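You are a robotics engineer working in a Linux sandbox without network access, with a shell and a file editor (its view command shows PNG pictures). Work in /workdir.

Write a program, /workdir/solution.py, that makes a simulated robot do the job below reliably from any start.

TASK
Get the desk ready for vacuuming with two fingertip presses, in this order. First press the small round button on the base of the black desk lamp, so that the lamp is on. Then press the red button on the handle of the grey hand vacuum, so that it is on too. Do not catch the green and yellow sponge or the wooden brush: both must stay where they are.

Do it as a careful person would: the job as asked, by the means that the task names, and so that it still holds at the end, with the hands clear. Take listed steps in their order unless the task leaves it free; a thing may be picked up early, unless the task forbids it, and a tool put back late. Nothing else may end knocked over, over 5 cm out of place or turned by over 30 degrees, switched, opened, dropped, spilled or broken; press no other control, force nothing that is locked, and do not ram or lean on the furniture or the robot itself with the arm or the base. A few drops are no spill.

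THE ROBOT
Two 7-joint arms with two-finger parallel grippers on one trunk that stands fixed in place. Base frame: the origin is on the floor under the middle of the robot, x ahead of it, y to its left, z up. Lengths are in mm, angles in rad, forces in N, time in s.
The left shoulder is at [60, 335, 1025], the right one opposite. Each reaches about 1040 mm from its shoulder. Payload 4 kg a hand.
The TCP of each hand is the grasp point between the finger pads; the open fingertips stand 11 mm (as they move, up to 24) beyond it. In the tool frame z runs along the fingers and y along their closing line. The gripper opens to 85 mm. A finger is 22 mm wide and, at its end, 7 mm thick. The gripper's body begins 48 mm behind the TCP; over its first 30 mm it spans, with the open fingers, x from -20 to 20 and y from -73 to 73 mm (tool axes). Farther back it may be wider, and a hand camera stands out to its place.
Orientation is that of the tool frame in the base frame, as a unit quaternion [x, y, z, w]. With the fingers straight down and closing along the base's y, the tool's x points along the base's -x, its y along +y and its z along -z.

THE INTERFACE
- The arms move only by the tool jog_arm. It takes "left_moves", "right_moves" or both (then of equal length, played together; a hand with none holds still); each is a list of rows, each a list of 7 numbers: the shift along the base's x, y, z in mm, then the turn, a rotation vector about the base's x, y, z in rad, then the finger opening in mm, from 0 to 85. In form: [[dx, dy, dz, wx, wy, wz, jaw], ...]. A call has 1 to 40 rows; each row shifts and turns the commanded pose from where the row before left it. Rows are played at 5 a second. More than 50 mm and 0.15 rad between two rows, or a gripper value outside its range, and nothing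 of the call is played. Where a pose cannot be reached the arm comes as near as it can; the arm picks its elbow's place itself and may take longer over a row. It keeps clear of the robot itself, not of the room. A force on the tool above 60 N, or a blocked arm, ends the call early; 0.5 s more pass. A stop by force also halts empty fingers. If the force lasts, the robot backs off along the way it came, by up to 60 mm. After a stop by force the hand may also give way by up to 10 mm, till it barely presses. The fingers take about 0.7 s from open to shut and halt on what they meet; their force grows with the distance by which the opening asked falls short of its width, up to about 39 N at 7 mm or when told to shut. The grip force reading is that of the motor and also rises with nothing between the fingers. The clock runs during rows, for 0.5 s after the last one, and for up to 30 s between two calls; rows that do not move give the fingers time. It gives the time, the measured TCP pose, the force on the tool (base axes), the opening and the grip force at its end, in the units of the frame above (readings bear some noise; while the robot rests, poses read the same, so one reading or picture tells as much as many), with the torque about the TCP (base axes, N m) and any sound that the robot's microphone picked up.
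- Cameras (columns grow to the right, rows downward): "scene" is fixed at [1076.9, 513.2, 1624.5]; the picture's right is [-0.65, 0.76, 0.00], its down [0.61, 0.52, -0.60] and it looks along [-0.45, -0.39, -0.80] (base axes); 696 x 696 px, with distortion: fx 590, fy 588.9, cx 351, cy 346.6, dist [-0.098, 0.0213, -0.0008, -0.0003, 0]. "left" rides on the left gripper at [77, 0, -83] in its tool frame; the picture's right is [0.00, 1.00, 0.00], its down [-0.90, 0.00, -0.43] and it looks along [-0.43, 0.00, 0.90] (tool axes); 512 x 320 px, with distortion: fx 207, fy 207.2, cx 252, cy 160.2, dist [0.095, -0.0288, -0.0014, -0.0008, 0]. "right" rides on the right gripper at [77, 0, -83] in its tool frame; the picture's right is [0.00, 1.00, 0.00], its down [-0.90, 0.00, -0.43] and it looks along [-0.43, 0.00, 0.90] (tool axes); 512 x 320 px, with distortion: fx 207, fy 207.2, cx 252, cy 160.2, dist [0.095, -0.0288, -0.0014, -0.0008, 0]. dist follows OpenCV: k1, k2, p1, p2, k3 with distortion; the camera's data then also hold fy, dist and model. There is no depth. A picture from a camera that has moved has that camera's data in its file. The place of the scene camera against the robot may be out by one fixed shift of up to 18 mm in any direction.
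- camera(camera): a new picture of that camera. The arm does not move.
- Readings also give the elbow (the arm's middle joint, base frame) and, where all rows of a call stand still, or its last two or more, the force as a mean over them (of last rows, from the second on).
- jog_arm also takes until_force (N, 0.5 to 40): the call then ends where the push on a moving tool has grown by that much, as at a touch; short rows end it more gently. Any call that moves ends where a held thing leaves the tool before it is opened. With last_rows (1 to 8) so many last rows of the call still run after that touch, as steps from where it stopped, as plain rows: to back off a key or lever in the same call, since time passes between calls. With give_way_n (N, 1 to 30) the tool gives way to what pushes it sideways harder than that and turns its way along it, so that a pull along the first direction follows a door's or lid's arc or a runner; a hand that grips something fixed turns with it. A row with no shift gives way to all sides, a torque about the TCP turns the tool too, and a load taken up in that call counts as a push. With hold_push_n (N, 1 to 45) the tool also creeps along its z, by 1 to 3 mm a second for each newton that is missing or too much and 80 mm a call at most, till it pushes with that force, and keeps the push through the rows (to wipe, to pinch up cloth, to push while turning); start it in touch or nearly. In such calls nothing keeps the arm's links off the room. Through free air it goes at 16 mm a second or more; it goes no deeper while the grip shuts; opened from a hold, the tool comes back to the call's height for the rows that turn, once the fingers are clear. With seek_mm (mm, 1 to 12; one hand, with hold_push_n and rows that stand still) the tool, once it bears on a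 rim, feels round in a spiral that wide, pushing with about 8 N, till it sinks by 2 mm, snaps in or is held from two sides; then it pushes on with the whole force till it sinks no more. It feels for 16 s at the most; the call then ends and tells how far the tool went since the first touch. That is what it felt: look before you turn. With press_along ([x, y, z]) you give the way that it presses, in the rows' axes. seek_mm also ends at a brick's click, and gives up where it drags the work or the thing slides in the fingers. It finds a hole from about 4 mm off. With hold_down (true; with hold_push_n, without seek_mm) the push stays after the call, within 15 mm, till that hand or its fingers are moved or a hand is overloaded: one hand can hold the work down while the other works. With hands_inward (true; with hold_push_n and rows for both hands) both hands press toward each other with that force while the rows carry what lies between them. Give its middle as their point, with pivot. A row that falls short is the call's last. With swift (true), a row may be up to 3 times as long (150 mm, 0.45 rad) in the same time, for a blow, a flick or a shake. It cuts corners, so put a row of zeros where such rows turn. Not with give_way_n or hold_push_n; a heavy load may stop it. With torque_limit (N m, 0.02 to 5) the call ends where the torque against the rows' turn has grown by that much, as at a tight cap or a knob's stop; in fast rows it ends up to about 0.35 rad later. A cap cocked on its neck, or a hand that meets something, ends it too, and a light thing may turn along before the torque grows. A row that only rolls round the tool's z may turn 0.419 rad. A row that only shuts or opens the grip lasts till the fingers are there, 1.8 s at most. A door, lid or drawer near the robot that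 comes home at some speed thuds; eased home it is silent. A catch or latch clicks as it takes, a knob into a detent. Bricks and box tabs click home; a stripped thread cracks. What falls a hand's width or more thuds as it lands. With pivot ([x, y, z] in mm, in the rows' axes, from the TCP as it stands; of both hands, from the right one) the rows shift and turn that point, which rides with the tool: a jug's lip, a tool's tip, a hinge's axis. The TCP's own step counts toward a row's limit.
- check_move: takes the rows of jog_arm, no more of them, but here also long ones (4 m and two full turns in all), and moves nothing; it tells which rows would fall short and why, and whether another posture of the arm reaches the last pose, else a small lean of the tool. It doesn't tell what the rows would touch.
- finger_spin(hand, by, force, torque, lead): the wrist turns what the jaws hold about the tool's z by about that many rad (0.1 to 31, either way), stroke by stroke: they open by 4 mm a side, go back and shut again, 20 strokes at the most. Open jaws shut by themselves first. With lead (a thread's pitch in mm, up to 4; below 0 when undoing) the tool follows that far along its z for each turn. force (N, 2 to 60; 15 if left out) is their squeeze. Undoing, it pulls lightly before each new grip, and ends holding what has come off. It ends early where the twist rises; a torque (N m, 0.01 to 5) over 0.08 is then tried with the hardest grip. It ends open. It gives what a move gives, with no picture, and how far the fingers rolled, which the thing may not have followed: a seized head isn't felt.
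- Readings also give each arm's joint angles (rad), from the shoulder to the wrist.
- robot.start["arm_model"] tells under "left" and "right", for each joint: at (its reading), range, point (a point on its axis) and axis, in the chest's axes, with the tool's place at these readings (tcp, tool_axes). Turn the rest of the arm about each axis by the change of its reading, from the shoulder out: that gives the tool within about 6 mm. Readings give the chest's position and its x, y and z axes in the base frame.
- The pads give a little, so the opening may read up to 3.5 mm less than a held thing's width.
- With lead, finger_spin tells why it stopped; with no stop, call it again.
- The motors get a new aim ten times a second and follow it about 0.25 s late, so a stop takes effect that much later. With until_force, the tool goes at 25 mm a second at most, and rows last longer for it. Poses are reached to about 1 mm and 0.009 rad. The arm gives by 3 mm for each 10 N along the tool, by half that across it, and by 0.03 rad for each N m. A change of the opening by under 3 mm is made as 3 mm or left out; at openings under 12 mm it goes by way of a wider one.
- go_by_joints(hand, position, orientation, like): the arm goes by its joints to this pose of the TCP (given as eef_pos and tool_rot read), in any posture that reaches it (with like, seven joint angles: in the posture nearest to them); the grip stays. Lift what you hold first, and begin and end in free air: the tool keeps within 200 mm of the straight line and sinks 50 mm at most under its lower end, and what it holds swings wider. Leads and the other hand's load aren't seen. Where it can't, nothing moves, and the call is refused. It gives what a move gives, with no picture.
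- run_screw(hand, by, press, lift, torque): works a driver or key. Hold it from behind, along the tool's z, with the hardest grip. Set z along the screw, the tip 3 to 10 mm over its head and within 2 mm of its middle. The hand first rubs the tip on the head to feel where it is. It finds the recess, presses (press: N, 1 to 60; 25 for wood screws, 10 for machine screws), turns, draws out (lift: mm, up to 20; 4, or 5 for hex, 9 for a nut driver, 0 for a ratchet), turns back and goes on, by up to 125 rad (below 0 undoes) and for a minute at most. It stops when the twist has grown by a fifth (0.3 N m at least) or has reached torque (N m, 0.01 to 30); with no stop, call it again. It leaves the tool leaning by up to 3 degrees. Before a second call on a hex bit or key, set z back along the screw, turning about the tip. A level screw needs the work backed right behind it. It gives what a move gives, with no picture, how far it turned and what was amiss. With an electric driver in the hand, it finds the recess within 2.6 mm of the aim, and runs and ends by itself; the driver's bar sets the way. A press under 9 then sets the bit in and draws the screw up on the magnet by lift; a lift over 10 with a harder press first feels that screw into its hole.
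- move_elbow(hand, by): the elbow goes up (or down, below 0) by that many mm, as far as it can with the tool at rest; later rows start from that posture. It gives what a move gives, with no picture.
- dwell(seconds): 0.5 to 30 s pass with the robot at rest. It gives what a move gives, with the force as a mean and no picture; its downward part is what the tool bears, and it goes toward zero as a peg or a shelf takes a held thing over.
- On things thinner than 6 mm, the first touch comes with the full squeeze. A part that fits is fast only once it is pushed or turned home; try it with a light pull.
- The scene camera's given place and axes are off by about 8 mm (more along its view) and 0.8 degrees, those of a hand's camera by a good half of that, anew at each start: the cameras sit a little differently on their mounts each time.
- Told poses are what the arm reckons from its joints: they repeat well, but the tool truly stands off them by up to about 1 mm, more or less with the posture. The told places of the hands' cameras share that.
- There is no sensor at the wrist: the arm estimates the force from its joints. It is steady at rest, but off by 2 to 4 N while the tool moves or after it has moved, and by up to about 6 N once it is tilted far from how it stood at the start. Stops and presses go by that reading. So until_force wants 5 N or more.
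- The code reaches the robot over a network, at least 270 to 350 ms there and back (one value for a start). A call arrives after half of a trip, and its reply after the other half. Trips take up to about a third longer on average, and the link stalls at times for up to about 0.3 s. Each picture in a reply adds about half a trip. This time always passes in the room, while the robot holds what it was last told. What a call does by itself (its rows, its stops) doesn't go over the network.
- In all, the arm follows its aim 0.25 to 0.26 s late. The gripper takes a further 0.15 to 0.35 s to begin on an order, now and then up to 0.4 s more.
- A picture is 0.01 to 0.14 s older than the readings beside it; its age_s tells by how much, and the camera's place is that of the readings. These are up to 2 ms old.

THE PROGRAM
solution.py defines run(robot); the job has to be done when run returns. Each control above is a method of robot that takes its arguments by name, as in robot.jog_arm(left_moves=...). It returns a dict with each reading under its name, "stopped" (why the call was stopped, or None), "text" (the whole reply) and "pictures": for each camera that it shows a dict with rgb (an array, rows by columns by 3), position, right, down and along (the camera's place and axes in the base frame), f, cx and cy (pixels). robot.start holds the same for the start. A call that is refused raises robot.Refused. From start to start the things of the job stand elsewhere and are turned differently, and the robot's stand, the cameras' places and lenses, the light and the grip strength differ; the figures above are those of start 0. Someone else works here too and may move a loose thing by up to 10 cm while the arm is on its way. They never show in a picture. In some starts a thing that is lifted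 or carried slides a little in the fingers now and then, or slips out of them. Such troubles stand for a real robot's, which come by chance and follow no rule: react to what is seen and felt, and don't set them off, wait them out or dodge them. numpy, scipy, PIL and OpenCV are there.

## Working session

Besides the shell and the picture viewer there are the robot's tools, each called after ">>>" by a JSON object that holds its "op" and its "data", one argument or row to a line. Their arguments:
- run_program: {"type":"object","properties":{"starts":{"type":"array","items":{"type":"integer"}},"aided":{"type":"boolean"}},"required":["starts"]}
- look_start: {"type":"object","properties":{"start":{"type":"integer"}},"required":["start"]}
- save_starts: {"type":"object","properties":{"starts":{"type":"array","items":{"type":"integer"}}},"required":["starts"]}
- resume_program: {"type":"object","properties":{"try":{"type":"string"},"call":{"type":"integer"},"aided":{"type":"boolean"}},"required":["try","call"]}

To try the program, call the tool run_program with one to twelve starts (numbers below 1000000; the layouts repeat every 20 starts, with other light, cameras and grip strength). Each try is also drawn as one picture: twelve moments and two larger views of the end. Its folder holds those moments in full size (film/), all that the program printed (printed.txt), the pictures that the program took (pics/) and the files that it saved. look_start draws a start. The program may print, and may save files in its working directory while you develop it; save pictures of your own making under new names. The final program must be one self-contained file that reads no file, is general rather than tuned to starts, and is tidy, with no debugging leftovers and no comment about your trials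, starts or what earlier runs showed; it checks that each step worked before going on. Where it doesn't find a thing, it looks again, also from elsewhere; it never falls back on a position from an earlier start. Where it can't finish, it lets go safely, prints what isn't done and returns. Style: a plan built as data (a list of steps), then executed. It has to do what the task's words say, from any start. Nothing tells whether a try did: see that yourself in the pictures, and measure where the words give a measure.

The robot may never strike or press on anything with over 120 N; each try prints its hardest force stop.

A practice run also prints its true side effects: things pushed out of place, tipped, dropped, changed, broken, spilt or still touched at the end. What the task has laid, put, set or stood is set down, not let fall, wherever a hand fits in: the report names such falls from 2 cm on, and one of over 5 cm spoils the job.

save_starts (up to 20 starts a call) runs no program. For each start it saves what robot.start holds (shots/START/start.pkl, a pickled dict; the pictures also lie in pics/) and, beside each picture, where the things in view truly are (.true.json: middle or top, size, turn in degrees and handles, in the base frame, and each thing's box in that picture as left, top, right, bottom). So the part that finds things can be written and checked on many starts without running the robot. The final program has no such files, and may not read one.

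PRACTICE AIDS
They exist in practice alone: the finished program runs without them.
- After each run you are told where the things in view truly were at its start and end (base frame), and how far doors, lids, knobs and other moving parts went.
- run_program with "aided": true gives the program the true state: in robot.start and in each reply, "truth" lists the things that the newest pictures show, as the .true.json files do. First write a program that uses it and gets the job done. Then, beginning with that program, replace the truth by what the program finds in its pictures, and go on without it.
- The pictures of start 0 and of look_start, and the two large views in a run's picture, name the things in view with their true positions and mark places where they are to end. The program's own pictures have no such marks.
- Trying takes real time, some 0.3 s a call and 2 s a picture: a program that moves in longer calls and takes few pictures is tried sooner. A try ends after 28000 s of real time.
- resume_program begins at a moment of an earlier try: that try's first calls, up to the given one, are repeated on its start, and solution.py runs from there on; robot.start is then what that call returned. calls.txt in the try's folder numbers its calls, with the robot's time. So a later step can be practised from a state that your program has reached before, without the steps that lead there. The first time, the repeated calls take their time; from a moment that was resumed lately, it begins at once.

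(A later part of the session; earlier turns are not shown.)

```bash
cd /workdir && wc -l dev/src.py && sed -n 1,420p dev/src.py
```

```text
637 dev/src.py
"""Switch on the desk lamp, then the hand vacuum, each with one fingertip press.

Lengths are in mm, angles in rad, forces in N; places are in the base frame unless noted.
"""
import itertools
from collections import Counter, namedtuple

import cv2
import numpy as np
from scipy.spatial.transform import Rotation

Pose = namedtuple("Pose", "position turn")
Lamp = namedtuple("Lamp", "foot yaw")
Step = namedtuple("Step", "name action device retry_from")

LAMP, VACUUM = "lamp", "vacuum"
SIDES = {"left": 1.0, "right": -1.0}
UP = np.array([0.0, 0.0, 1.0])
DOWN = Rotation.from_quat([0, 1, 0, 0])

# The lamp's shape in its own frame: origin under the middle of the base, shade toward -x.
BASE_RADIUS, BASE_RIM_HEIGHT = 85.0, 13.0
LAMP_BUTTON = np.array([-30.0, -46.0, 25.0])
LAMP_BUTTON_RADIUS, LAMP_BUTTON_HEIGHT = 7.0, 4.0
LAMP_JOINTS, ROD_OFFSET = np.array([[0.0, 0.0, 47.0], [43.0, 0.0, 270.0], [-165.0, 0.0, 404.0]]), 9.0
SHADE_MOUTH, SHADE_RADIUS, SHADE_TILT = np.array([-224.0, 0.0, 326.0]), 68.0, Rotation.from_euler("y", 0.33)
SHADE_BALLS = np.array([[-220, 0, 335, 74], [-200, 0, 385, 45], [-187, 0, 425, 36]], float)
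LIT_PATCH = np.array([[x, y, 0] for x in range(-300, -99, 20) for y in range(-90, 91, 20)], float)

# The vacuum's red button: its radius, and the height of its top over the desk.
RED_RADIUS, RED_HEIGHT = 8.0, 154.0

# The shut fingers in the tool frame: the pads' face toward the camera, half width, root and tip.
PAD_FACE, PAD_HALF, PAD_ROOT, PAD_TIP = 8.7, 6.05, -12.5, 23.5

# The arm. Its last joint is kept in the upper half of its range: at that end the elbow gives way
# outward, at the other it would swing in over the desk.
SHOULDER = np.array([60.0, 335.0, 1025.0])
UPPER_ARM, FOREARM, WRIST_TO_TCP = 421.0, 314.0, 309.0
WRIST_LEAST, WRIST_WANTED, WRIST_END = 1.0, 2.6, 3.05

# Where the fingertip stands, from the button and in tool axes, to look at it.
GATE, OVERLOOK, HOVER = np.array([[0.0, 0.0, -170.0], [-55.0, 0.0, -85.0], [-10.0, 0.0, -50.0]])

# One look gives the distance of the lamp's button, by the size of the base, but hardly that of the red one.
DISTANCE_TRUST = {LAMP: 0.1, VACUUM: 0.001}

# A press starts this far over the button, and sinks by at most the stroke till it meets the force.
PRESS_START, PRESS_STROKE, PRESS_FORCE = 12.0, 30, 11.0

# Where the left hand goes for another look, the right one opposite: (x, y, z, pitch).
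LOOKOUTS = [(300.0, 270.0, 1200.0, -0.45), (330.0, 400.0, 1130.0, -0.3), (290.0, 180.0, 1100.0, -0.6)]

SURVEY_ERROR = 35.0
WANTED_ROOM = 70.0
MAX_SETBACKS = 10


class Setback(Exception):
    """A step did not do what it was meant to do."""


# ---------------------------------------------------------------- geometry and pictures

def unit(vectors):
    return vectors / np.linalg.norm(vectors, axis=-1, keepdims=True)


def ring(count):
    angles = np.linspace(0, 2 * np.pi, count, endpoint=False)
    return np.stack([np.cos(angles), np.sin(angles), np.zeros(count)], axis=-1)


def grid(*axes):
    return np.stack(np.meshgrid(*axes, indexing="ij"), axis=-1).reshape(-1, len(axes))


def on_lamp(lamp, points):
    return lamp.foot + Rotation.from_euler("z", lamp.yaw).apply(points)


def ramp(values, full):
    """Evidence from 0 to 1; what lies outside the picture gives none."""
    return np.clip(np.nan_to_num(values) / full, 0.0, 1.0)


def best_near(score, start, sight_line, across, along, rounds):
    """Climb a score of places on ever finer grids, stretched along the line of sight."""
    line = unit(sight_line)
    side = unit(np.cross(line, [0.0, 1.0, 0.1]))
    basis = np.array([across * side, across * np.cross(line, side), along * line])
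    offsets = grid(*[np.linspace(-1, 1, 7)] * 3) @ basis
    for shrink in 0.5 ** np.arange(rounds):
        places = start + shrink * offsets
        scores = score(places)
        start = places[np.argmax(scores)]
    return start, scores.max()


class View:
    """A picture with its camera, and layers for brightness, yellowness and redness."""

    def __init__(self, picture):
        self.position = np.array(picture["position"], float)
        self.axes = np.array([picture["right"], picture["down"], picture["along"]], float)
        self.focal = np.array([picture["f"], picture.get("fy", picture["f"])], float)
        self.centre = np.array([picture["cx"], picture["cy"]], float)
        self.dist = np.array(picture.get("dist", np.zeros(5)), float)
        smooth = cv2.GaussianBlur(np.asarray(picture["rgb"], np.float32), (0, 0), 0.7) + 8
        red, green, blue = cv2.split(smooth)
        self.grey = (red + green + blue) / 3
        self.light = np.log(self.grey)
        self.warmth = np.log((red + green) / 2 / blue)
        self.redness = (red - np.maximum(green, blue)) / (red + np.maximum(green, blue))

    def project(self, points):
        local = (points - self.position) @ self.axes.T
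        depth = np.maximum(local[..., 2], 1e-3)
        x, y = local[..., 0] / depth, local[..., 1] / depth
        r2 = x * x + y * y
        k1, k2, p1, p2, k3 = self.dist
        gain = 1 + r2 * (k1 + r2 * (k2 + r2 * k3))
        bent = np.stack([x * gain + 2 * p1 * x * y + p2 * (r2 + 2 * x * x),
                         y * gain + 2 * p2 * x * y + p1 * (r2 + 2 * y * y)], axis=-1)
        return np.where(r2[..., None] < 2.2, bent * self.focal + self.centre, -10.0)

    def sample(self, layer, points):
        """The layer's values where these points appear, NaN outside the picture."""
        pixels = self.project(points).astype(np.float32)
        values = cv2.remap(layer, pixels.reshape(len(pixels), -1, 2), None, cv2.INTER_LINEAR,
                           borderMode=cv2.BORDER_CONSTANT, borderValue=np.nan)
        return values.reshape(pixels.shape[:-1])

    def ray(self, pixel):
        flat = (np.asarray(pixel, float) - self.centre) / self.focal
        x, y = cv2.undistortPoints(flat.reshape(1, 1, 2), np.eye(3), self.dist).ravel()
        return unit(np.array([x, y, 1.0]) @ self.axes)


def triangulate(sightings, trust):
    """The point that best fits the sightings (camera, point seen), and its widest miss.
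    A miss along a line of sight counts only by the trust in the seen distance."""
    eyes, points = map(np.array, zip(*sightings))
    lines = unit(points - eyes)
    weights = np.eye(3) - (1 - trust) * lines[:, :, None] * lines[:, None, :]
    point = np.linalg.solve(weights.sum(axis=0), np.einsum("nij,nj->i", weights, points))
    return point, np.sqrt(np.einsum("ni,nij,nj->n", points - point, weights, points - point).max())


# ---------------------------------------------------------------- finding things

def rim_contrast(view, layer, feet, band, count):
    """All round each supposed lamp base, the layer just outside its outline less that just inside."""
    outward = ring(count)
    far_side = (feet - view.position) @ outward.T > 0
    rim = feet[:, None] + BASE_RADIUS * outward + BASE_RIM_HEIGHT * far_side[..., None] * UP
    return view.sample(layer, rim + band * outward) - view.sample(layer, rim - band * outward)


def base_likeness(view, feet):
    """The share of each supposed base's outline that runs between black and desk colour."""
    brighter, yellower = (rim_contrast(view, layer, feet, 11.0, 20) for layer in (view.light, view.warmth))
    return np.minimum(ramp(brighter, 0.5), ramp(yellower, 0.12)).mean(axis=1)


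def fit_base(view, foot):
    """The lamp's foot near the given one as this view shows it, and how like a base it looks."""
    line = foot - view.position
    pixel = np.linalg.norm(line) / view.focal[0]
    for band, across, along, rounds in ((9.0, 30.0, 60.0, 2), (1.5 * pixel, 6.0, 24.0, 5)):
        def sharpness(feet):
            return np.sqrt(ramp(rim_contrast(view, view.grey, feet, band, 60), 255)).mean(axis=1)
        foot, _ = best_near(sharpness, foot, line, across, along, rounds)
    return foot, base_likeness(view, foot[None])[0]


def find_base(view):
    """Search the whole work space, at any usual desk height, for the lamp's base."""
    levels = [grid(np.arange(250.0, 1100, 11), np.arange(-700.0, 700, 11), [height])
              for height in np.arange(640.0, 890, 40)]
    scores = np.concatenate([base_likeness(view, level) for level in levels])
    return fit_base(view, np.concatenate(levels)[np.argmax(scores)])


def arm_likeness(view, foot, yaws):
    """For each yaw, how well the rods and the shade's rim appear where the lamp would have them."""
    turns = Rotation.from_euler("z", -yaws).as_matrix()

    def profile(points, tangents, offsets):
        points, tangents = foot + points @ turns, tangents @ turns
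        across = unit(np.cross(tangents, points - view.position))
        return [view.sample(view.light, points + offset * across) for offset in offsets]

    score = 0.0
    for (start, end), side in itertools.product(zip(LAMP_JOINTS, LAMP_JOINTS[1:]), (-1, 1)):
        rod = np.linspace(start, end, 24)[2:-3] + [0, side * ROD_OFFSET, 0]
        one, middle, other = profile(rod, (end - start)[None], (-7.0, 0.0, 7.0))
        score += 0.5 * ramp(np.minimum(one, other) - middle, 0.5).mean(axis=1)
    spokes = SHADE_TILT.apply(ring(40))
    one, other = profile(SHADE_MOUTH + SHADE_RADIUS * spokes, np.cross(SHADE_TILT.apply(UP), spokes), (-4.0, 4.0))
    return score + ramp(np.abs(one - other), 0.5).mean(axis=1)


def find_lamp(views):
    """The lamp's foot and yaw, or None."""
    fits = [(view, *find_base(view)) for view in views]
    _, best_foot, _ = max(fits, key=lambda fit: fit[2])
    fits = [(view, foot) for view, foot, likeness in fits
            if likeness > 0.55 and np.linalg.norm(foot - best_foot) < 70]
    if not fits:
        return None
    yaws = np.radians(np.arange(-180.0, 180.0))
    scores = sum(np.max([arm_likeness(view, foot + slide * unit(foot - view.position), yaws)
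                         for slide in np.arange(-18.0, 19.0, 6.0)], axis=0) for view, foot in fits)
    scores = np.convolve(np.pad(scores, 2, mode="wrap"), np.ones(5) / 5, mode="valid")
    if scores.max() < 0.6:
        return None
    return Lamp(np.mean([foot for _, foot in fits], axis=0), yaws[np.argmax(scores)])


def find_lamp_button(view, lamp, yaw_doubt):
    """The top of the small round button, from its outline on the base; None if not seen."""
    swings = np.arange(-yaw_doubt, yaw_doubt, 0.009)
    places = np.array([on_lamp(Lamp(lamp.foot, lamp.yaw + swing), LAMP_BUTTON * [scale, scale, 1])
                       for swing in swings for scale in np.linspace(0.92, 1.08, 17)])
    outward = ring(32)
    facing = outward[outward @ unit(view.position - places.mean(axis=0)) > 0]
    normals = np.concatenate([outward, facing])
    outline = places[:, None] + LAMP_BUTTON_RADIUS * normals
    outline[:, len(outward):] -= LAMP_BUTTON_HEIGHT * UP
    step = view.sample(view.light, outline + normals) - view.sample(view.light, outline - normals)
    scores = np.sqrt(ramp(np.abs(step), 0.2)).mean(axis=1)
    if scores.max() < 1.4 * np.median(scores) or not scores.any():
        return None
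    return places[np.argmax(scores)]


def find_red_buttons(view, desk_height):
    """Red spots of the button's size at its height, as (likeness, place), the best first."""
    peaks = cv2.dilate(view.redness, np.ones((25, 25), np.uint8))
    red = (peaks > 0.33) & (view.redness > 0.62 * peaks)
    count, labels, stats, middles = cv2.connectedComponentsWithStats(red.astype(np.uint8))
    found = []
    for label in range(1, count):
        area, ray = stats[label, cv2.CC_STAT_AREA], view.ray(middles[label])
        if area < 6 or ray[2] > -0.2:
            continue
        distance = (desk_height + RED_HEIGHT - view.position[2]) / ray[2]
        place = view.position + distance * ray
        size = np.sqrt(area / np.pi) * distance * (ray @ view.axes[2]) ** 1.5 / view.focal[0]
        redness = np.percentile(view.redness[labels == label], 75)
        if 0.6 < size / RED_RADIUS < 1.5 and redness > 0.3 and 200 < place[0] < 1100:
            found.append((redness - 0.3 * abs(np.log(size / RED_RADIUS)), place))
    return sorted(found, key=lambda spot: -spot[0])


def find_vacuum(views, desk_height):
    """The place of the red button on which the views agree best, or None."""
    spots = [spot for view in views for spot in find_red_buttons(view, desk_height)]
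    groups = [[spot for spot in spots if np.linalg.norm(spot[1] - place) < 60] for _, place in spots]
    if not groups:
        return None
    best = max(groups, key=lambda group: sum(likeness for likeness, _ in group))
    return np.mean([place for _, place in best], axis=0)


def mounting_error(views, poses):
    """How far a hand's camera sits off its told place (tool axes), by the shut pads it sees."""
    def face(ys, zs):
        return grid([PAD_FACE], ys, zs)

    pad_ys, side_zs = [-4.5, -3.0, 3.0, 4.5], np.linspace(PAD_ROOT + 2, 12, 8)
    slit_zs = np.linspace(PAD_ROOT + 2, PAD_TIP - 2, 8)
    bright_dark = [(face([-2.5, 2.5], slit_zs), face([0.0, 0.0], slit_zs)),
                   (face([0.8 - PAD_HALF, PAD_HALF - 0.8], side_zs),
                    face([-0.8 - PAD_HALF, PAD_HALF + 0.8], side_zs)),
                   (face(pad_ys, [PAD_ROOT + 0.8]), face(pad_ys, [PAD_ROOT - 0.8]))]
    tip = (face(pad_ys, [PAD_TIP - 1.2]), face(pad_ys, [PAD_TIP + 1.2]))

    def score(errors):
        total = 0.0
        for view, pose in zip(views, poses):
            def contrast(pair, layer):
                one, other = (view.sample(layer, pose.position + (points - errors[:, None])
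                                          @ pose.turn.as_matrix().T) for points in pair)
                return np.nan_to_num(one - other)
            total += sum(np.clip(contrast(pair, view.light), -1, 1).mean(axis=1) for pair in bright_dark)
            total += np.minimum(np.hypot(contrast(tip, view.light), contrast(tip, view.warmth)),
                                0.5).mean(axis=1)
        return total / len(views)

    line = np.array([PAD_FACE, 0.0, 5.0]) - poses[0].turn.inv().apply(views[0].position - poses[0].position)
    sweep = grid(np.arange(-20, 20.1, 0.7), np.arange(-13, 13.1, 0.7), [0.0])
    error, strength = best_near(score, sweep[np.argmax(score(sweep))], line, 1.5, 10.0, 4)
    return error if strength > 0.6 else np.zeros(3)


# ---------------------------------------------------------------- keeping clear

def wrist_and_elbow(hand, pose):
    """Where the wrist is at this pose, and the elbow at its highest."""
    wrist, shoulder = pose.position - pose.turn.apply([0, 0, WRIST_TO_TCP]), SHOULDER * [1, SIDES[hand], 1]
    span, line = np.linalg.norm(wrist - shoulder), unit(wrist - shoulder)
    foot = min((UPPER_ARM ** 2 - FOREARM ** 2 + span ** 2) / (2 * span), UPPER_ARM)
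    return wrist, shoulder + foot * line + np.sqrt(UPPER_ARM ** 2 - foot ** 2) * unit(UP - line[2] * line)


def overwinding(hand, pose):
    """How far past its upper end the last joint would have to turn, with the elbow at its highest."""
    wrist, elbow = wrist_and_elbow(hand, pose)
    x, y, _ = pose.turn.inv().apply(elbow - wrist)
    return max(SIDES[hand] * np.arctan2(y, -x) % (2 * np.pi) - WRIST_END, 0.0)


def arm_balls(hand, pose, gap):
    """Balls (x, y, z, radius) that cover the gripper, its camera, the wrist and the forearm."""
    balls = [[0, 0, -105, 45], [-50, 0, -105, 32], [80, 0, -90, 30], [0, 0, -160, 48],
             [0, 0, -210, 48], [0, 0, -260, 52]]
    for side in (-1, 1):
        balls += [[0, side * (gap / 2 + 2), 11, 13], [0, side * (gap / 2 + 6), -15, 16],
                  [0, side * (gap / 3 + 18), -42, 20], [0, side * 42, -68, 30], [60, side * 20, -160, 35]]
    balls = np.array(balls, float)
    balls[:, :3] = pose.position + pose.turn.apply(balls[:, :3])
    forearm = np.linspace(*wrist_and_elbow(hand, pose), 6)
    return np.vstack([balls, np.c_[forearm, np.full(6, 60.0)]])


def lamp_balls(lamp):
    rods = np.vstack([np.linspace(a, b, 10) for a, b in zip(LAMP_JOINTS, LAMP_JOINTS[1:])])
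    balls = np.vstack([np.c_[rods, np.full(len(rods), 22.0)], SHADE_BALLS])
    return np.c_[on_lamp(lamp, balls[:, :3]), balls[:, 3]]


def vacuum_balls(button):
    return np.c_[button - 45 * UP + np.vstack([np.zeros(3), 75 * ring(8)]), np.full(9, 45.0)]


def room_along(hand, poses, gap, obstacles):
    """The free room round the arm at each of these poses."""
    balls = np.array([arm_balls(hand, pose, gap) for pose in poses])[:, :, None]
    apart = np.linalg.norm(balls[..., :3] - obstacles[:, :3], axis=-1)
    return (apart - balls[..., 3] - obstacles[:, 3]).min(axis=(1, 2))


def crowding(room):
    return (np.maximum(WANTED_ROOM - room, 0.0) ** 2).sum()


def rows_between(start, goal, gap, stride, swing=0.12):
    shift, turn = goal.position - start.position, (goal.turn * start.turn.inv()).as_rotvec()
    count = int(np.ceil(max(np.linalg.norm(shift) / stride, np.linalg.norm(turn) / swing, 1)))
    return [[*map(float, shift / count), *map(float, turn / count), float(gap)]] * count


def poses_between(start, goal):
    rows = np.cumsum(rows_between(start, goal, 0, 25.0), axis=0)
    return [Pose(start.position + row[:3], Rotation.from_rotvec(row[3:6]) * start.turn) for row in rows]


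def fingertip_at(button, turn, offset):
    """The pose that puts the lowest part of the shut fingertips at this offset from the button."""
    downhill = turn.inv().apply(-UP)[1]
    tip = np.array([0.0, np.clip(30 * downhill, -5.0, 5.0), PAD_TIP])
    return Pose(button + turn.apply(offset - tip), turn)


def within_reach(hand, pose):
    wrist, _ = wrist_and_elbow(hand, pose)
    return 300 < np.linalg.norm(wrist - SHOULDER * [1, SIDES[hand], 1]) < UPPER_ARM + FOREARM - 10


# ---------------------------------------------------------------- the robot at work

class Job:
    """The robot, what is known of the desk, and the steps that the plan is made of."""

    def __init__(self, robot):
        self.robot = robot
        self.readings = robot.start
        self.lamp = None
        self.buttons = {}
        self.lookouts = itertools.cycle(LOOKOUTS)
        self.stuck = False
        self.device = self.hand = self.turn = self.gate = None
        self.views_before = None
        self.clicks = Counter()

    def pose(self, hand):
        return Pose(np.array(self.readings[hand + "_eef_pos"], float),
                    Rotation.from_quat(self.readings[hand + "_tool_rot"]))

    def gap(self, hand):
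        gap = float(np.clip(self.readings[hand + "_finger_gap"], 0, 85))
        return gap if gap > 5 else 0.0

    def look(self, camera):
        return View(self.robot.camera(camera=camera)["pictures"][camera])

    def jog(self, hand, rows, **options):
        self.readings = self.robot.jog_arm(**{hand + "_moves": rows}, **options)
        self.clicks[self.device] += str(self.readings.get("heard")).count("click")
        return self.readings["stopped"]

    def move(self, hand, goal, gap=0.0, stride=30.0):
        rows = rows_between(self.pose(hand), goal, gap, stride)
        for first in range(0, len(rows), 40):
            stopped = self.jog(hand, rows[first:first + 40])
            if stopped:
                raise Setback(f"the {hand} arm stopped: {stopped}")
        if np.linalg.norm(self.pose(hand).position - goal.position) > 12:
            raise Setback(f"the {hand} hand fell short of its aim")

    def follow(self, hand, way):
        """Go along the way; the fingers shut on its last leg."""
        for waypoint in way[:-1]:
            self.move(hand, waypoint, self.gap(hand))
        self.move(hand, way[-1])

    def can_follow(self, hand, way):
        rows = [row for start, goal in zip([self.pose(hand), *way], way)
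```

```bash
cd /workdir && sed -n 420,640p dev/src.py
```

```text
        rows = [row for start, goal in zip([self.pose(hand), *way], way)
                for row in rows_between(start, goal, self.gap(hand), 150.0, 0.5)]
        return "fall short" not in self.robot.check_move(**{hand + "_moves": rows})["text"]

    def obstacles(self, hand, leave_out=None):
        other = "left" if hand == "right" else "right"
        balls = [lamp_balls(self.lamp), arm_balls(other, self.pose(other), self.gap(other))]
        if VACUUM in self.buttons and leave_out != VACUUM:
            balls.append(vacuum_balls(self.buttons[VACUUM]))
        return np.vstack(balls)

    def unwinding(self, hand):
        """The turns that roll the tool, in thirds, till the last joint is where it is wanted."""
        turn, joint = self.pose(hand).turn, self.readings[hand + "_joint angles"][6]
        rolls = np.linspace(0, SIDES[hand] * (WRIST_WANTED - joint), 4 if joint < WRIST_LEAST else 1)
        return [turn * Rotation.from_euler("z", roll) for roll in rolls]

    def route(self, hand, goal, beyond=()):
        """The roomiest short way to the goal from which the arm also reaches the poses beyond, or None."""
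        start, obstacles, gap = self.pose(hand), self.obstacles(hand), self.gap(hand)
        least_room = min(15.0, room_along(hand, [start], gap, obstacles)[0] - 3)
        places = grid([290.0, 380.0, 480.0], SIDES[hand] * np.arange(150.0, 560, 100),
                      self.lamp.foot[2] + np.array([300.0, 390.0, 480.0]))
        options = []
        for place in [start.position, *places]:
            way = [Pose(place, turn) for turn in self.unwinding(hand)] + [goal]
            poses = [pose for leg in zip([start, *way], way) for pose in poses_between(*leg)]
            room = room_along(hand, poses, gap, obstacles)
            if room.min() >= least_room:
                options.append((crowding(room) + 25 * len(room), way))
        options.sort(key=lambda option: option[0])
        return next((way for _, way in options[:6] if self.can_follow(hand, [*way, *beyond])), None)

    def stances(self, device):
        """The (hand, turn, poses) that can press this button, the roomiest and most upright first."""
        options = []
        for hand, roll, lean in itertools.product(SIDES, range(-90, 91, 6), range(-35, 36, 5)):
            turn = Rotation.from_euler("xz", [lean, roll], degrees=True) * DOWN
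            poses = [fingertip_at(self.buttons[device], turn, offset)
                     for offset in (GATE, OVERLOOK, HOVER, np.zeros(3))]
            if not all(within_reach(hand, pose) for pose in poses):
                continue
            room = room_along(hand, poses, 0.0, self.obstacles(hand, leave_out=device))
            if room.min() > 3:
                crossing = max(-SIDES[hand] * self.buttons[device][1], 0.0)
                strain = 4 * lean ** 2 + 0.5 * roll ** 2 + (150 * overwinding(hand, poses[-1])) ** 2
                options.append((crowding(room) + 10 * crossing + strain, hand, turn, poses))
        return [option[1:] for option in sorted(options, key=lambda option: option[0])]

    def way_to(self, device):
        """Choose the hand and its turn for this button; give its way to the gate over the button."""
        for hand, turn, (gate, *beyond) in self.stances(device)[:8]:
            way = self.route(hand, gate, beyond)
            if way is not None:
                self.device, self.hand, self.turn = device, hand, turn
                return way
        self.stuck = True
        raise Setback(f"no hand can get at the {device}'s button")

    def survey(self, tolerance):
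        """Look with all three cameras, and tell what was seen. The lamp keeps its known place
        unless it appears farther off than the tolerance."""
        views = [self.look(camera) for camera in ("scene", *SIDES)]
        lamp = find_lamp(views)
        if lamp and (self.lamp is None or np.linalg.norm(lamp_balls(lamp) - lamp_balls(self.lamp),
                                                         axis=1).mean() > tolerance):
            self.lamp, self.buttons[LAMP] = lamp, on_lamp(lamp, LAMP_BUTTON)
        red = find_vacuum(views, self.lamp.foot[2]) if self.lamp else None
        if red is not None:
            self.buttons[VACUUM] = red
        return {LAMP: lamp is not None, VACUUM: red is not None}

    def sight(self, device, expected, first):
        """Look at the button with the working hand: (view, place seen)."""
        view = self.look(self.hand)
        if device == LAMP:
            foot, likeness = fit_base(view, self.lamp.foot)
            needed, yaw_doubt = (0.6, 0.5) if first else (0.35, 0.2)
            place = find_lamp_button(view, Lamp(foot, self.lamp.yaw), yaw_doubt) if likeness > needed else None
            if place is not None:
                yaw = np.arctan2(*(place - foot)[1::-1]) - np.arctan2(*LAMP_BUTTON[1::-1])
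                self.lamp = Lamp(foot, yaw)
        else:
            place = next((place for _, place in find_red_buttons(view, expected[2] - RED_HEIGHT)
                          if np.linalg.norm(place - expected) < 45), None)
        if place is None:
            raise Setback(f"the {device}'s button is not where it was expected")
        return view, place

    def back_out(self):
        """Draw the working hand back from the button, the way it came in."""
        if self.gate is not None:
            self.move(self.hand, self.gate)
            self.gate = None

    def look_from_elsewhere(self):
        """Draw both hands back, out of the scene camera's way, to see the desk from other places."""
        x, y, z, pitch = next(self.lookouts)
        for hand, side in SIDES.items():
            lookout = Pose(np.array([x, side * y, z]), Rotation.from_euler("y", pitch) * DOWN)
            if self.lamp is None:
                back = np.array([x, *self.pose(hand).position[1:]])
                way = [Pose(back, turn) for turn in self.unwinding(hand)] + [lookout]
                way = way if self.can_follow(hand, way) else None
            else:
                way = self.route(hand, lookout)
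            if way is not None:
                self.follow(hand, way)

    # The steps of the plan.

    def find(self, device):
        if self.stuck:
            self.look_from_elsewhere()
        self.stuck = not self.survey(0.0 if device == LAMP else SURVEY_ERROR)[device]
        if self.stuck:
            raise Setback(f"no camera shows the {device}")

    def stand_off(self, device):
        """Go the first part of the way, to where the hand is still far from everything."""
        for waypoint in self.way_to(device)[:-1]:
            self.move(self.hand, waypoint, self.gap(self.hand))

    def approach(self, device):
        """See whether anything was moved meanwhile, and go on to the gate over the button."""
        self.survey(SURVEY_ERROR)
        way = self.way_to(device)
        self.follow(self.hand, way)
        self.gate = way[-1]

    def aim(self, device):
        """Close in on the button, and fix its place from three looks."""
        place, views, poses, lines = self.buttons[device], [], [], []
        for offset in (GATE, OVERLOOK, HOVER):
            if views:
                self.move(self.hand, fingertip_at(self.buttons[device], self.turn, offset), stride=20.0)
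            view, seen = self.sight(device, place, first=not views)
            views.append(view)
            poses.append(self.pose(self.hand))
            lines.append((view.position, seen))
            place, miss = triangulate(lines, DISTANCE_TRUST[device])
            if miss > 3.5 or np.linalg.norm(place - seen) > 35:
                raise Setback(f"the looks at the {device}'s button disagree")
            self.buttons[device] = place + self.turn.apply(mounting_error(views, poses))
        if device == LAMP:
            self.views_before = [self.look("scene"), views[-1]]

    def press(self, device):
        """Lower the fingertip slowly till the button pushes back, and lift it again."""
        hover = self.pose(self.hand)
        poised = fingertip_at(self.buttons[device] + PRESS_START * UP, self.turn, np.zeros(3))
        for rows in (rows_between(hover, poised, 0.0, 5.0), [[0, 0, -1.0, 0, 0, 0, 0]] * PRESS_STROKE):
            if self.jog(self.hand, rows, until_force=PRESS_FORCE):
                break
        lifted = Pose(self.pose(self.hand).position + PRESS_START * UP, self.turn)
        self.jog(self.hand, rows_between(self.pose(self.hand), lifted, 0.0, 6.0)
                 + rows_between(lifted, hover, 0.0, 10.0))

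    def check_light(self, device):
        """The desk under the shade has to look warmer than before the press."""
        patch = on_lamp(self.lamp, LIT_PATCH)
        changes = []
        for before, after in zip(self.views_before, (self.look("scene"), self.look(self.hand))):
            change = after.sample(after.warmth, patch) - before.sample(before.warmth, patch)
            if np.isfinite(change).sum() > 10:
                changes.append(np.nanmean(change))
        if max(changes, key=abs, default=0.0) < 0.05:
            raise Setback(f"the {device} does not light the desk")

    def check_click(self, device):
        """Each click turns the switch over, so an odd number of them leaves it on."""
        if self.clicks[device] % 2 == 0:
            raise Setback(f"the {device}'s button has not clicked on")

    def withdraw(self, device):
        """Back out to the gate, which is clear of everything, and on to the robot's side if there is a way."""
        self.back_out()
        rest = Pose(np.array([330.0, SIDES[self.hand] * 400.0, self.lamp.foot[2] + 380.0]), DOWN)
        way = self.route(self.hand, rest)
        if way is not None:
            self.follow(self.hand, way)


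def build_plan():
    """The steps in their order; each names the step to go back to if it fails."""
    plan = []
    for device, check in ((LAMP, Job.check_light), (VACUUM, Job.check_click)):
        find, clear = f"find the {device}", f"take the hand clear of the {device}"
        plan += [Step(find, Job.find, device, find),
                 Step(f"start toward the {device}", Job.stand_off, device, find),
                 Step(f"bring the hand over the {device}'s button", Job.approach, device, find),
                 Step(f"aim at the {device}'s button", Job.aim, device, find),
                 Step(f"press the {device}'s button", Job.press, device, find),
                 Step(f"make sure that the {device} is on", check, device, find),
                 Step(clear, Job.withdraw, device, clear)]
    return plan


def run(robot):
    job, plan = Job(robot), build_plan()
    names = [step.name for step in plan]
    index = setbacks = 0
    while index < len(plan) and setbacks <= MAX_SETBACKS:
        step = plan[index]
        try:
            step.action(job, step.device)
            index += 1
        except (Setback, robot.Refused) as why:
            print(f"Could not {step.name}: {why}")
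            index, setbacks = names.index(step.retry_from), setbacks + 1
            try:
                job.back_out()
            except (Setback, robot.Refused) as why:
                print(f"Could not back out: {why}")
    if index < len(plan):
        print("Not done: " + "; ".join(names[index:]))
    else:
        print("The lamp and the vacuum are on, and the hands are clear.")
```

```bash
cd /workdir && ls && ls dev && ls -d */ && (python -m pyflakes dev/src.py || true)
```

```text
dev
pics
runs
shots
solution.py
start0
a1.py
a2.py
a3.py
a4.py
a5.py
a6.py
cache.py
chair.py
exp2.py
faults.py
fitmodel.py
lib.py
src.py
src_old.py
t_close.py
t_coarse.py
t_fuse.py
t_plan.py
t_plan2.py
t_plan3.py
t_yaw.py
t_yaw2.py
tail.py
v5.py
v_yaw.py
dev/
pics/
runs/
shots/
start0/
python3.13: No module named pyflakes
```

```bash
cd /workdir && cp dev/src.py solution.py && python - <<'E'
import ast,re,collections
s=open('solution.py').read()
t=ast.parse(s)
defs=set()
for n in ast.walk(t):
    if isinstance(n,(ast.FunctionDef,ast.ClassDef)): defs.add(n.name)
    if isinstance(n,ast.Name) and isinstance(n.ctx,ast.Store): defs.add(n.id)
    if isinstance(n,ast.Attribute) and isinstance(n.ctx,ast.Store): defs.add(n.attr)
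for d in sorted(defs):
    if len(re.findall(r'\b'+re.escape(d)+r'\b',s))<2: print('once:',d)
print('max line',max(map(len,s.splitlines())))
print([l for l in s.splitlines() if re.search(r'open\(|pickle|truth|debug|TODO|start \d',l)])
E
```

```text
once: run
max line 114
[]
```

>>> {"op": "run_program", "data": {
  "starts": [120,121,122,123,124,125,126,127,128,129,130,131]
}}

```text
start 120: the program ran to its end; ended at 79 s after 49 calls; force stops 0; side effects: none; picture: runs/011_start120/film.png
truly, at the start (base frame, mm): desk lamp switch middle [722.0, -109.0, 772.0], slid to -0.0 (shut 0.0, open 2.0); hand vacuum power button middle [570.0, 171.0, 902.0], slid to -0.0 (shut 0.0, open 2.0); sponge middle [729.0, 405.0, 766.0]; upholstery brush middle [895.0, 397.0, 770.0], turned 99.0 degrees; hand vacuum middle [570.0, 251.0, 826.0], turned -90.0 degrees; desk lamp middle [650.0, -63.0, 978.0], turned -90.0 degrees
truly, at the end (base frame, mm): desk lamp switch middle [722.0, -109.0, 772.0], slid to -0.0 (shut 0.0, open 2.0); hand vacuum power button middle [570.0, 171.0, 902.0], slid to -0.0 (shut 0.0, open 2.0); sponge middle [729.0, 405.0, 766.0]; upholstery brush middle [895.0, 397.0, 770.0], turned 99.0 degrees; hand vacuum middle [570.0, 251.0, 826.0], turned -90.0 degrees
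truly, parts that move: desk lamp switch slides from 0 (shut) to 2 (open) mm: -0 at the start, -0 to 2 on the way, -0 at the end; hand vacuum power button slides from 0 (shut) to 2 (open) mm: -0 at the start, -0 to 1.8 on the way, -0 at the end
The lamp and the vacuum are on, and the hands are clear.

start 121: the program ran to its end; ended at 77 s after 49 calls; force stops 0; side effects: none; picture: runs/011_start121/film.png
truly, at the start (base frame, mm): desk lamp switch middle [722.0, -109.0, 772.0], slid to -0.0 (shut 0.0, open 2.0); hand vacuum power button middle [570.0, 171.0, 902.0], slid to -0.0 (shut 0.0, open 2.0); sponge middle [719.0, 453.0, 766.0]; upholstery brush middle [840.0, 338.0, 770.0], turned -1.0 degrees; desk lamp middle [650.0, -63.0, 978.0], turned -90.0 degrees; hand vacuum middle [570.0, 251.0, 826.0], turned -90.0 degrees
truly, at the end (base frame, mm): desk lamp switch middle [722.0, -109.0, 772.0], slid to -0.0 (shut 0.0, open 2.0); hand vacuum power button middle [570.0, 171.0, 902.0], slid to -0.0 (shut 0.0, open 2.0); sponge middle [719.0, 453.0, 766.0]; upholstery brush middle [840.0, 338.0, 770.0], turned -1.0 degrees; hand vacuum middle [570.0, 251.0, 826.0], turned -90.0 degrees
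truly, parts that move: desk lamp switch slides from 0 (shut) to 2 (open) mm: -0 at the start, -0 to 2 on the way, -0 at the end; hand vacuum power button slides from 0 (shut) to 2 (open) mm: -0 at the start, -0 to 1.7 on the way, -0 at the end
The lamp and the vacuum are on, and the hands are clear.

start 122: the program ran to its end; ended at 82 s after 49 calls; force stops 0; side effects: none; picture: runs/011_start122/film.png
truly, at the start (base frame, mm): desk lamp switch middle [672.0, -159.0, 772.0], slid to -0.0 (shut 0.0, open 2.0); hand vacuum power button middle [520.0, 121.0, 902.0], slid to -0.0 (shut 0.0, open 2.0); sponge middle [642.0, 345.0, 766.0]; upholstery brush middle [810.0, 334.0, 770.0], turned -12.0 degrees; hand vacuum middle [520.0, 201.0, 826.0], turned -90.0 degrees; desk lamp middle [600.0, -113.0, 978.0], turned -90.0 degrees
truly, at the end (base frame, mm): desk lamp switch middle [672.0, -159.0, 772.0], slid to -0.0 (shut 0.0, open 2.0); hand vacuum power button middle [520.0, 121.0, 902.0], slid to -0.0 (shut 0.0, open 2.0); sponge middle [642.0, 345.0, 766.0]; upholstery brush middle [810.0, 334.0, 770.0], turned -12.0 degrees; hand vacuum middle [520.0, 201.0, 826.0], turned -90.0 degrees
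truly, parts that move: desk lamp switch slides from 0 (shut) to 2 (open) mm: -0 at the start, -0 to 2 on the way, -0 at the end; hand vacuum power button slides from 0 (shut) to 2 (open) mm: -0 at the start, -0 to 1.9 on the way, -0 at the end
The lamp and the vacuum are on, and the hands are clear.

start 123: the program ran to its end; ended at 84 s after 49 calls; force stops 0; side effects: none; picture: runs/011_start123/film.png
truly, at the start (base frame, mm): desk lamp switch middle [722.0, -209.0, 772.0], slid to -0.0 (shut 0.0, open 2.0); hand vacuum power button middle [570.0, 71.0, 902.0], slid to -0.0 (shut 0.0, open 2.0); sponge middle [726.0, 282.0, 766.0]; upholstery brush middle [885.0, 285.0, 770.0], turned 116.0 degrees; hand vacuum middle [570.0, 151.0, 826.0], turned -90.0 degrees; desk lamp middle [650.0, -163.0, 978.0], turned -90.0 degrees
truly, at the end (base frame, mm): desk lamp switch middle [722.0, -209.0, 772.0], slid to -0.0 (shut 0.0, open 2.0); hand vacuum power button middle [570.0, 71.0, 902.0], slid to -0.0 (shut 0.0, open 2.0); sponge middle [726.0, 282.0, 766.0]; upholstery brush middle [885.0, 285.0, 770.0], turned 116.0 degrees
truly, parts that move: desk lamp switch slides from 0 (shut) to 2 (open) mm: -0 at the start, -0 to 2 on the way, -0 at the end; hand vacuum power button slides from 0 (shut) to 2 (open) mm: -0 at the start, -0 to 1.8 on the way, -0 at the end
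The lamp and the vacuum are on, and the hands are clear.

start 124: the program ran to its end; ended at 80 s after 49 calls; force stops 0; side effects: none; picture: runs/011_start124/film.png
truly, at the start (base frame, mm): desk lamp switch middle [772.0, -159.0, 772.0], slid to -0.0 (shut 0.0, open 2.0); hand vacuum power button middle [620.0, 121.0, 902.0], slid to -0.0 (shut 0.0, open 2.0); sponge middle [758.0, 363.0, 766.0]; upholstery brush middle [923.0, 330.0, 770.0], turned -59.0 degrees; hand vacuum middle [620.0, 201.0, 826.0], turned -90.0 degrees; desk lamp middle [700.0, -113.0, 978.0], turned -90.0 degrees
truly, at the end (base frame, mm): desk lamp switch middle [772.0, -159.0, 772.0], slid to -0.0 (shut 0.0, open 2.0); hand vacuum power button middle [620.0, 121.0, 902.0], slid to -0.0 (shut 0.0, open 2.0); sponge middle [758.0, 363.0, 766.0]; upholstery brush middle [923.0, 330.0, 770.0], turned -59.0 degrees
truly, parts that move: desk lamp switch slides from 0 (shut) to 2 (open) mm: -0 at the start, -0 to 2 on the way, -0 at the end; hand vacuum power button slides from 0 (shut) to 2 (open) mm: -0 at the start, -0 to 1.8 on the way, -0 at the end
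The lamp and the vacuum are on, and the hands are clear.

start 125: the program ran to its end; ended at 83 s after 49 calls; force stops 0; side effects: none; picture: runs/011_start125/film.png
truly, at the start (base frame, mm): desk lamp switch middle [772.0, -159.0, 772.0], slid to -0.0 (shut 0.0, open 2.0); hand vacuum power button middle [620.0, 121.0, 902.0], slid to -0.0 (shut 0.0, open 2.0); sponge middle [745.0, 396.0, 766.0]; upholstery brush middle [916.0, 328.0, 770.0], turned -98.0 degrees; hand vacuum middle [620.0, 201.0, 826.0], turned -90.0 degrees
truly, at the end (base frame, mm): desk lamp switch middle [772.0, -159.0, 772.0], slid to -0.0 (shut 0.0, open 2.0); hand vacuum power button middle [620.0, 121.0, 902.0], slid to -0.0 (shut 0.0, open 2.0); sponge middle [745.0, 396.0, 766.0]; upholstery brush middle [916.0, 328.0, 770.0], turned -98.0 degrees
truly, parts that move: desk lamp switch slides from 0 (shut) to 2 (open) mm: -0 at the start, -0 to 2 on the way, -0 at the end; hand vacuum power button slides from 0 (shut) to 2 (open) mm: -0 at the start, -0 to 1.6 on the way, -0 at the end
The lamp and the vacuum are on, and the hands are clear.

start 126: the program ran to its end; ended at 79 s after 49 calls; force stops 0; side effects: none; picture: runs/011_start126/film.png
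truly, at the start (base frame, mm): desk lamp switch middle [772.0, -109.0, 772.0], slid to -0.0 (shut 0.0, open 2.0); hand vacuum power button middle [620.0, 171.0, 902.0], slid to -0.0 (shut 0.0, open 2.0); sponge middle [787.0, 374.0, 766.0]; upholstery brush middle [900.0, 405.0, 770.0], turned -110.0 degrees; hand vacuum middle [620.0, 251.0, 826.0], turned -90.0 degrees; desk lamp middle [700.0, -63.0, 978.0], turned -90.0 degrees
truly, at the end (base frame, mm): desk lamp switch middle [772.0, -109.0, 772.0], slid to -0.0 (shut 0.0, open 2.0); hand vacuum power button middle [620.0, 171.0, 902.0], slid to -0.0 (shut 0.0, open 2.0); sponge middle [787.0, 374.0, 766.0]; upholstery brush middle [900.0, 405.0, 770.0], turned -110.0 degrees
truly, parts that move: desk lamp switch slides from 0 (shut) to 2 (open) mm: -0 at the start, -0 to 1.9 on the way, -0 at the end; hand vacuum power button slides from 0 (shut) to 2 (open) mm: -0 at the start, -0 to 1.9 on the way, -0 at the end
The lamp and the vacuum are on, and the hands are clear.

start 127: the program ran to its end; ended at 82 s after 49 calls; force stops 0; side effects: none; picture: runs/011_start127/film.png
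truly, at the start (base frame, mm): desk lamp switch middle [672.0, -159.0, 772.0], slid to -0.0 (shut 0.0, open 2.0); hand vacuum power button middle [520.0, 121.0, 902.0], slid to -0.0 (shut 0.0, open 2.0); sponge middle [647.0, 328.0, 766.0]; upholstery brush middle [811.0, 308.0, 770.0], turned 4.0 degrees; desk lamp middle [600.0, -113.0, 978.0], turned -90.0 degrees; hand vacuum middle [520.0, 201.0, 826.0], turned -90.0 degrees
truly, at the end (base frame, mm): desk lamp switch middle [672.0, -159.0, 772.0], slid to -0.0 (shut 0.0, open 2.0); hand vacuum power button middle [520.0, 121.0, 902.0], slid to -0.0 (shut 0.0, open 2.0); sponge middle [647.0, 328.0, 766.0]; upholstery brush middle [811.0, 308.0, 770.0], turned 4.0 degrees; hand vacuum middle [520.0, 201.0, 826.0], turned -90.0 degrees
truly, parts that move: desk lamp switch slides from 0 (shut) to 2 (open) mm: -0 at the start, -0 to 2 on the way, -0 at the end; hand vacuum power button slides from 0 (shut) to 2 (open) mm: -0 at the start, -0 to 1.8 on the way, -0 at the end
The lamp and the vacuum are on, and the hands are clear.

start 128: the program ran to its end; ended at 81 s after 49 calls; force stops 0; side effects: none; picture: runs/011_start128/film.png
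truly, at the start (base frame, mm): desk lamp switch middle [722.0, -159.0, 772.0], slid to -0.0 (shut 0.0, open 2.0); hand vacuum power button middle [570.0, 121.0, 902.0], slid to -0.0 (shut 0.0, open 2.0); sponge middle [720.0, 342.0, 766.0]; upholstery brush middle [850.0, 369.0, 770.0], turned 95.0 degrees; desk lamp middle [650.0, -113.0, 978.0], turned -90.0 degrees; hand vacuum middle [570.0, 201.0, 826.0], turned -90.0 degrees
truly, at the end (base frame, mm): desk lamp switch middle [722.0, -159.0, 772.0], slid to -0.0 (shut 0.0, open 2.0); hand vacuum power button middle [570.0, 121.0, 902.0], slid to -0.0 (shut 0.0, open 2.0); sponge middle [720.0, 342.0, 766.0]; upholstery brush middle [850.0, 369.0, 770.0], turned 95.0 degrees
truly, parts that move: desk lamp switch slides from 0 (shut) to 2 (open) mm: -0 at the start, -0 to 2 on the way, -0 at the end; hand vacuum power button slides from 0 (shut) to 2 (open) mm: -0 at the start, -0 to 1.7 on the way, -0 at the end
The lamp and the vacuum are on, and the hands are clear.

start 129: the program ran to its end; ended at 92 s after 52 calls; force stops 0; side effects: none; picture: runs/011_start129/film.png
truly, at the start (base frame, mm): desk lamp switch middle [772.0, -159.0, 772.0], slid to -0.0 (shut 0.0, open 2.0); hand vacuum power button middle [620.0, 121.0, 902.0], slid to -0.0 (shut 0.0, open 2.0); sponge middle [769.0, 308.0, 766.0]; upholstery brush middle [900.0, 355.0, 770.0], turned -110.0 degrees; hand vacuum middle [620.0, 201.0, 826.0], turned -90.0 degrees
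truly, at the end (base frame, mm): desk lamp switch middle [772.0, -159.0, 772.0], slid to -0.0 (shut 0.0, open 2.0); hand vacuum power button middle [620.0, 121.0, 902.0], slid to -0.0 (shut 0.0, open 2.0); sponge middle [769.0, 308.0, 766.0]; upholstery brush middle [900.0, 355.0, 770.0], turned -110.0 degrees
truly, parts that move: desk lamp switch slides from 0 (shut) to 2 (open) mm: -0 at the start, -0 to 2 on the way, -0 at the end; hand vacuum power button slides from 0 (shut) to 2 (open) mm: -0 at the start, -0 to 1.9 on the way, -0 at the end
The lamp and the vacuum are on, and the hands are clear.

start 130: the program ran to its end; ended at 83 s after 49 calls; force stops 0; side effects: none; picture: runs/011_start130/film.png
truly, at the start (base frame, mm): desk lamp switch middle [722.0, -209.0, 772.0], slid to -0.0 (shut 0.0, open 2.0); hand vacuum power button middle [570.0, 71.0, 902.0], slid to -0.0 (shut 0.0, open 2.0); sponge middle [701.0, 290.0, 766.0]; upholstery brush middle [858.0, 309.0, 770.0], turned -39.0 degrees; desk lamp middle [650.0, -163.0, 978.0], turned -90.0 degrees; hand vacuum middle [570.0, 151.0, 826.0], turned -90.0 degrees
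truly, at the end (base frame, mm): desk lamp switch middle [722.0, -209.0, 772.0], slid to -0.0 (shut 0.0, open 2.0); hand vacuum power button middle [570.0, 71.0, 902.0], slid to -0.0 (shut 0.0, open 2.0); sponge middle [701.0, 290.0, 766.0]; upholstery brush middle [858.0, 309.0, 770.0], turned -39.0 degrees
truly, parts that move: desk lamp switch slides from 0 (shut) to 2 (open) mm: -0 at the start, -0 to 2 on the way, -0 at the end; hand vacuum power button slides from 0 (shut) to 2 (open) mm: -0 at the start, -0 to 1.8 on the way, -0 at the end
The lamp and the vacuum are on, and the hands are clear.

start 131: the program ran to its end; ended at 93 s after 52 calls; force stops 0; side effects: none; picture: runs/011_start131/film.png
truly, at the start (base frame, mm): desk lamp switch middle [722.0, -209.0, 772.0], slid to -0.0 (shut 0.0, open 2.0); hand vacuum power button middle [570.0, 71.0, 902.0], slid to -0.0 (shut 0.0, open 2.0); sponge middle [753.0, 275.0, 766.0]; upholstery brush middle [865.0, 317.0, 770.0], turned 80.0 degrees; hand vacuum middle [570.0, 151.0, 826.0], turned -90.0 degrees
truly, at the end (base frame, mm): desk lamp switch middle [722.0, -209.0, 772.0], slid to -0.0 (shut 0.0, open 2.0); hand vacuum power button middle [570.0, 71.0, 902.0], slid to -0.0 (shut 0.0, open 2.0); sponge middle [753.0, 275.0, 766.0]; upholstery brush middle [865.0, 317.0, 770.0], turned 80.0 degrees
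truly, parts that move: desk lamp switch slides from 0 (shut) to 2 (open) mm: -0 at the start, -0 to 2 on the way, -0 at the end; hand vacuum power button slides from 0 (shut) to 2 (open) mm: -0 at the start, -0 to 1.9 on the way, -0 at the end
The lamp and the vacuum are on, and the hands are clear.
```

```bash
cd /workdir && cmp dev/src.py solution.py && echo same && for d in runs/011_start*; do echo "$d: clicks=$(grep -o -i click $d/calls.txt | wc -l) | $(cat $d/printed.txt | tr '\n' ' ')"; done; ls runs/011_start120; head -60 runs/011_start120/calls.txt | cut -c1-220
```

```text
same
runs/011_start120: clicks=0 | The lamp and the vacuum are on, and the hands are clear. 
runs/011_start121: clicks=0 | The lamp and the vacuum are on, and the hands are clear. 
runs/011_start122: clicks=0 | The lamp and the vacuum are on, and the hands are clear. 
runs/011_start123: clicks=0 | The lamp and the vacuum are on, and the hands are clear. 
runs/011_start124: clicks=0 | The lamp and the vacuum are on, and the hands are clear. 
runs/011_start125: clicks=0 | The lamp and the vacuum are on, and the hands are clear. 
runs/011_start126: clicks=0 | The lamp and the vacuum are on, and the hands are clear. 
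runs/011_start127: clicks=0 | The lamp and the vacuum are on, and the hands are clear. 
runs/011_start128: clicks=0 | The lamp and the vacuum are on, and the hands are clear. 
runs/011_start129: clicks=0 | The lamp and the vacuum are on, and the hands are clear. 
runs/011_start130: clicks=0 | The lamp and the vacuum are on, and the hands are clear. 
runs/011_start131: clicks=0 | The lamp and the vacuum are on, and the hands are clear. 
calls.txt
film
film.png
pics
printed.txt
solution.py
1 0.2 s camera
2 0.8 s camera
3 1.3 s camera
4 4.7 s check_move
5 8.1 s jog_arm
6 8.4 s camera
7 8.9 s camera
8 9.5 s camera
9 13.8 s check_move
10 15.6 s jog_arm
11 18.6 s jog_arm
12 18.9 s camera
13 21.1 s jog_arm
14 21.4 s camera
15 23.2 s jog_arm
16 23.5 s camera
17 24.2 s camera
18 27.1 s jog_arm
19 32.4 s jog_arm
20 34.6 s jog_arm
21 34.9 s camera
22 35.4 s camera
23 37.4 s jog_arm
24 37.9 s check_move
25 40.7 s jog_arm
26 42.8 s jog_arm
27 43.1 s camera
28 43.7 s camera
29 44.2 s camera
30 47.5 s check_move
31 48.5 s jog_arm
32 48.9 s camera
33 49.4 s camera
34 49.9 s camera
35 54.1 s check_move
36 55.1 s jog_arm
37 57.3 s jog_arm
38 57.7 s camera
39 59.7 s jog_arm
40 60.1 s camera
41 61.8 s jog_arm
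42 62.1 s camera
43 65.1 s jog_arm
44 69.7 s jog_arm
45 71.9 s jog_arm
46 73.8 s jog_arm
47 74.2 s check_move
48 77.7 s jog_arm
49 79.2 s jog_arm
```

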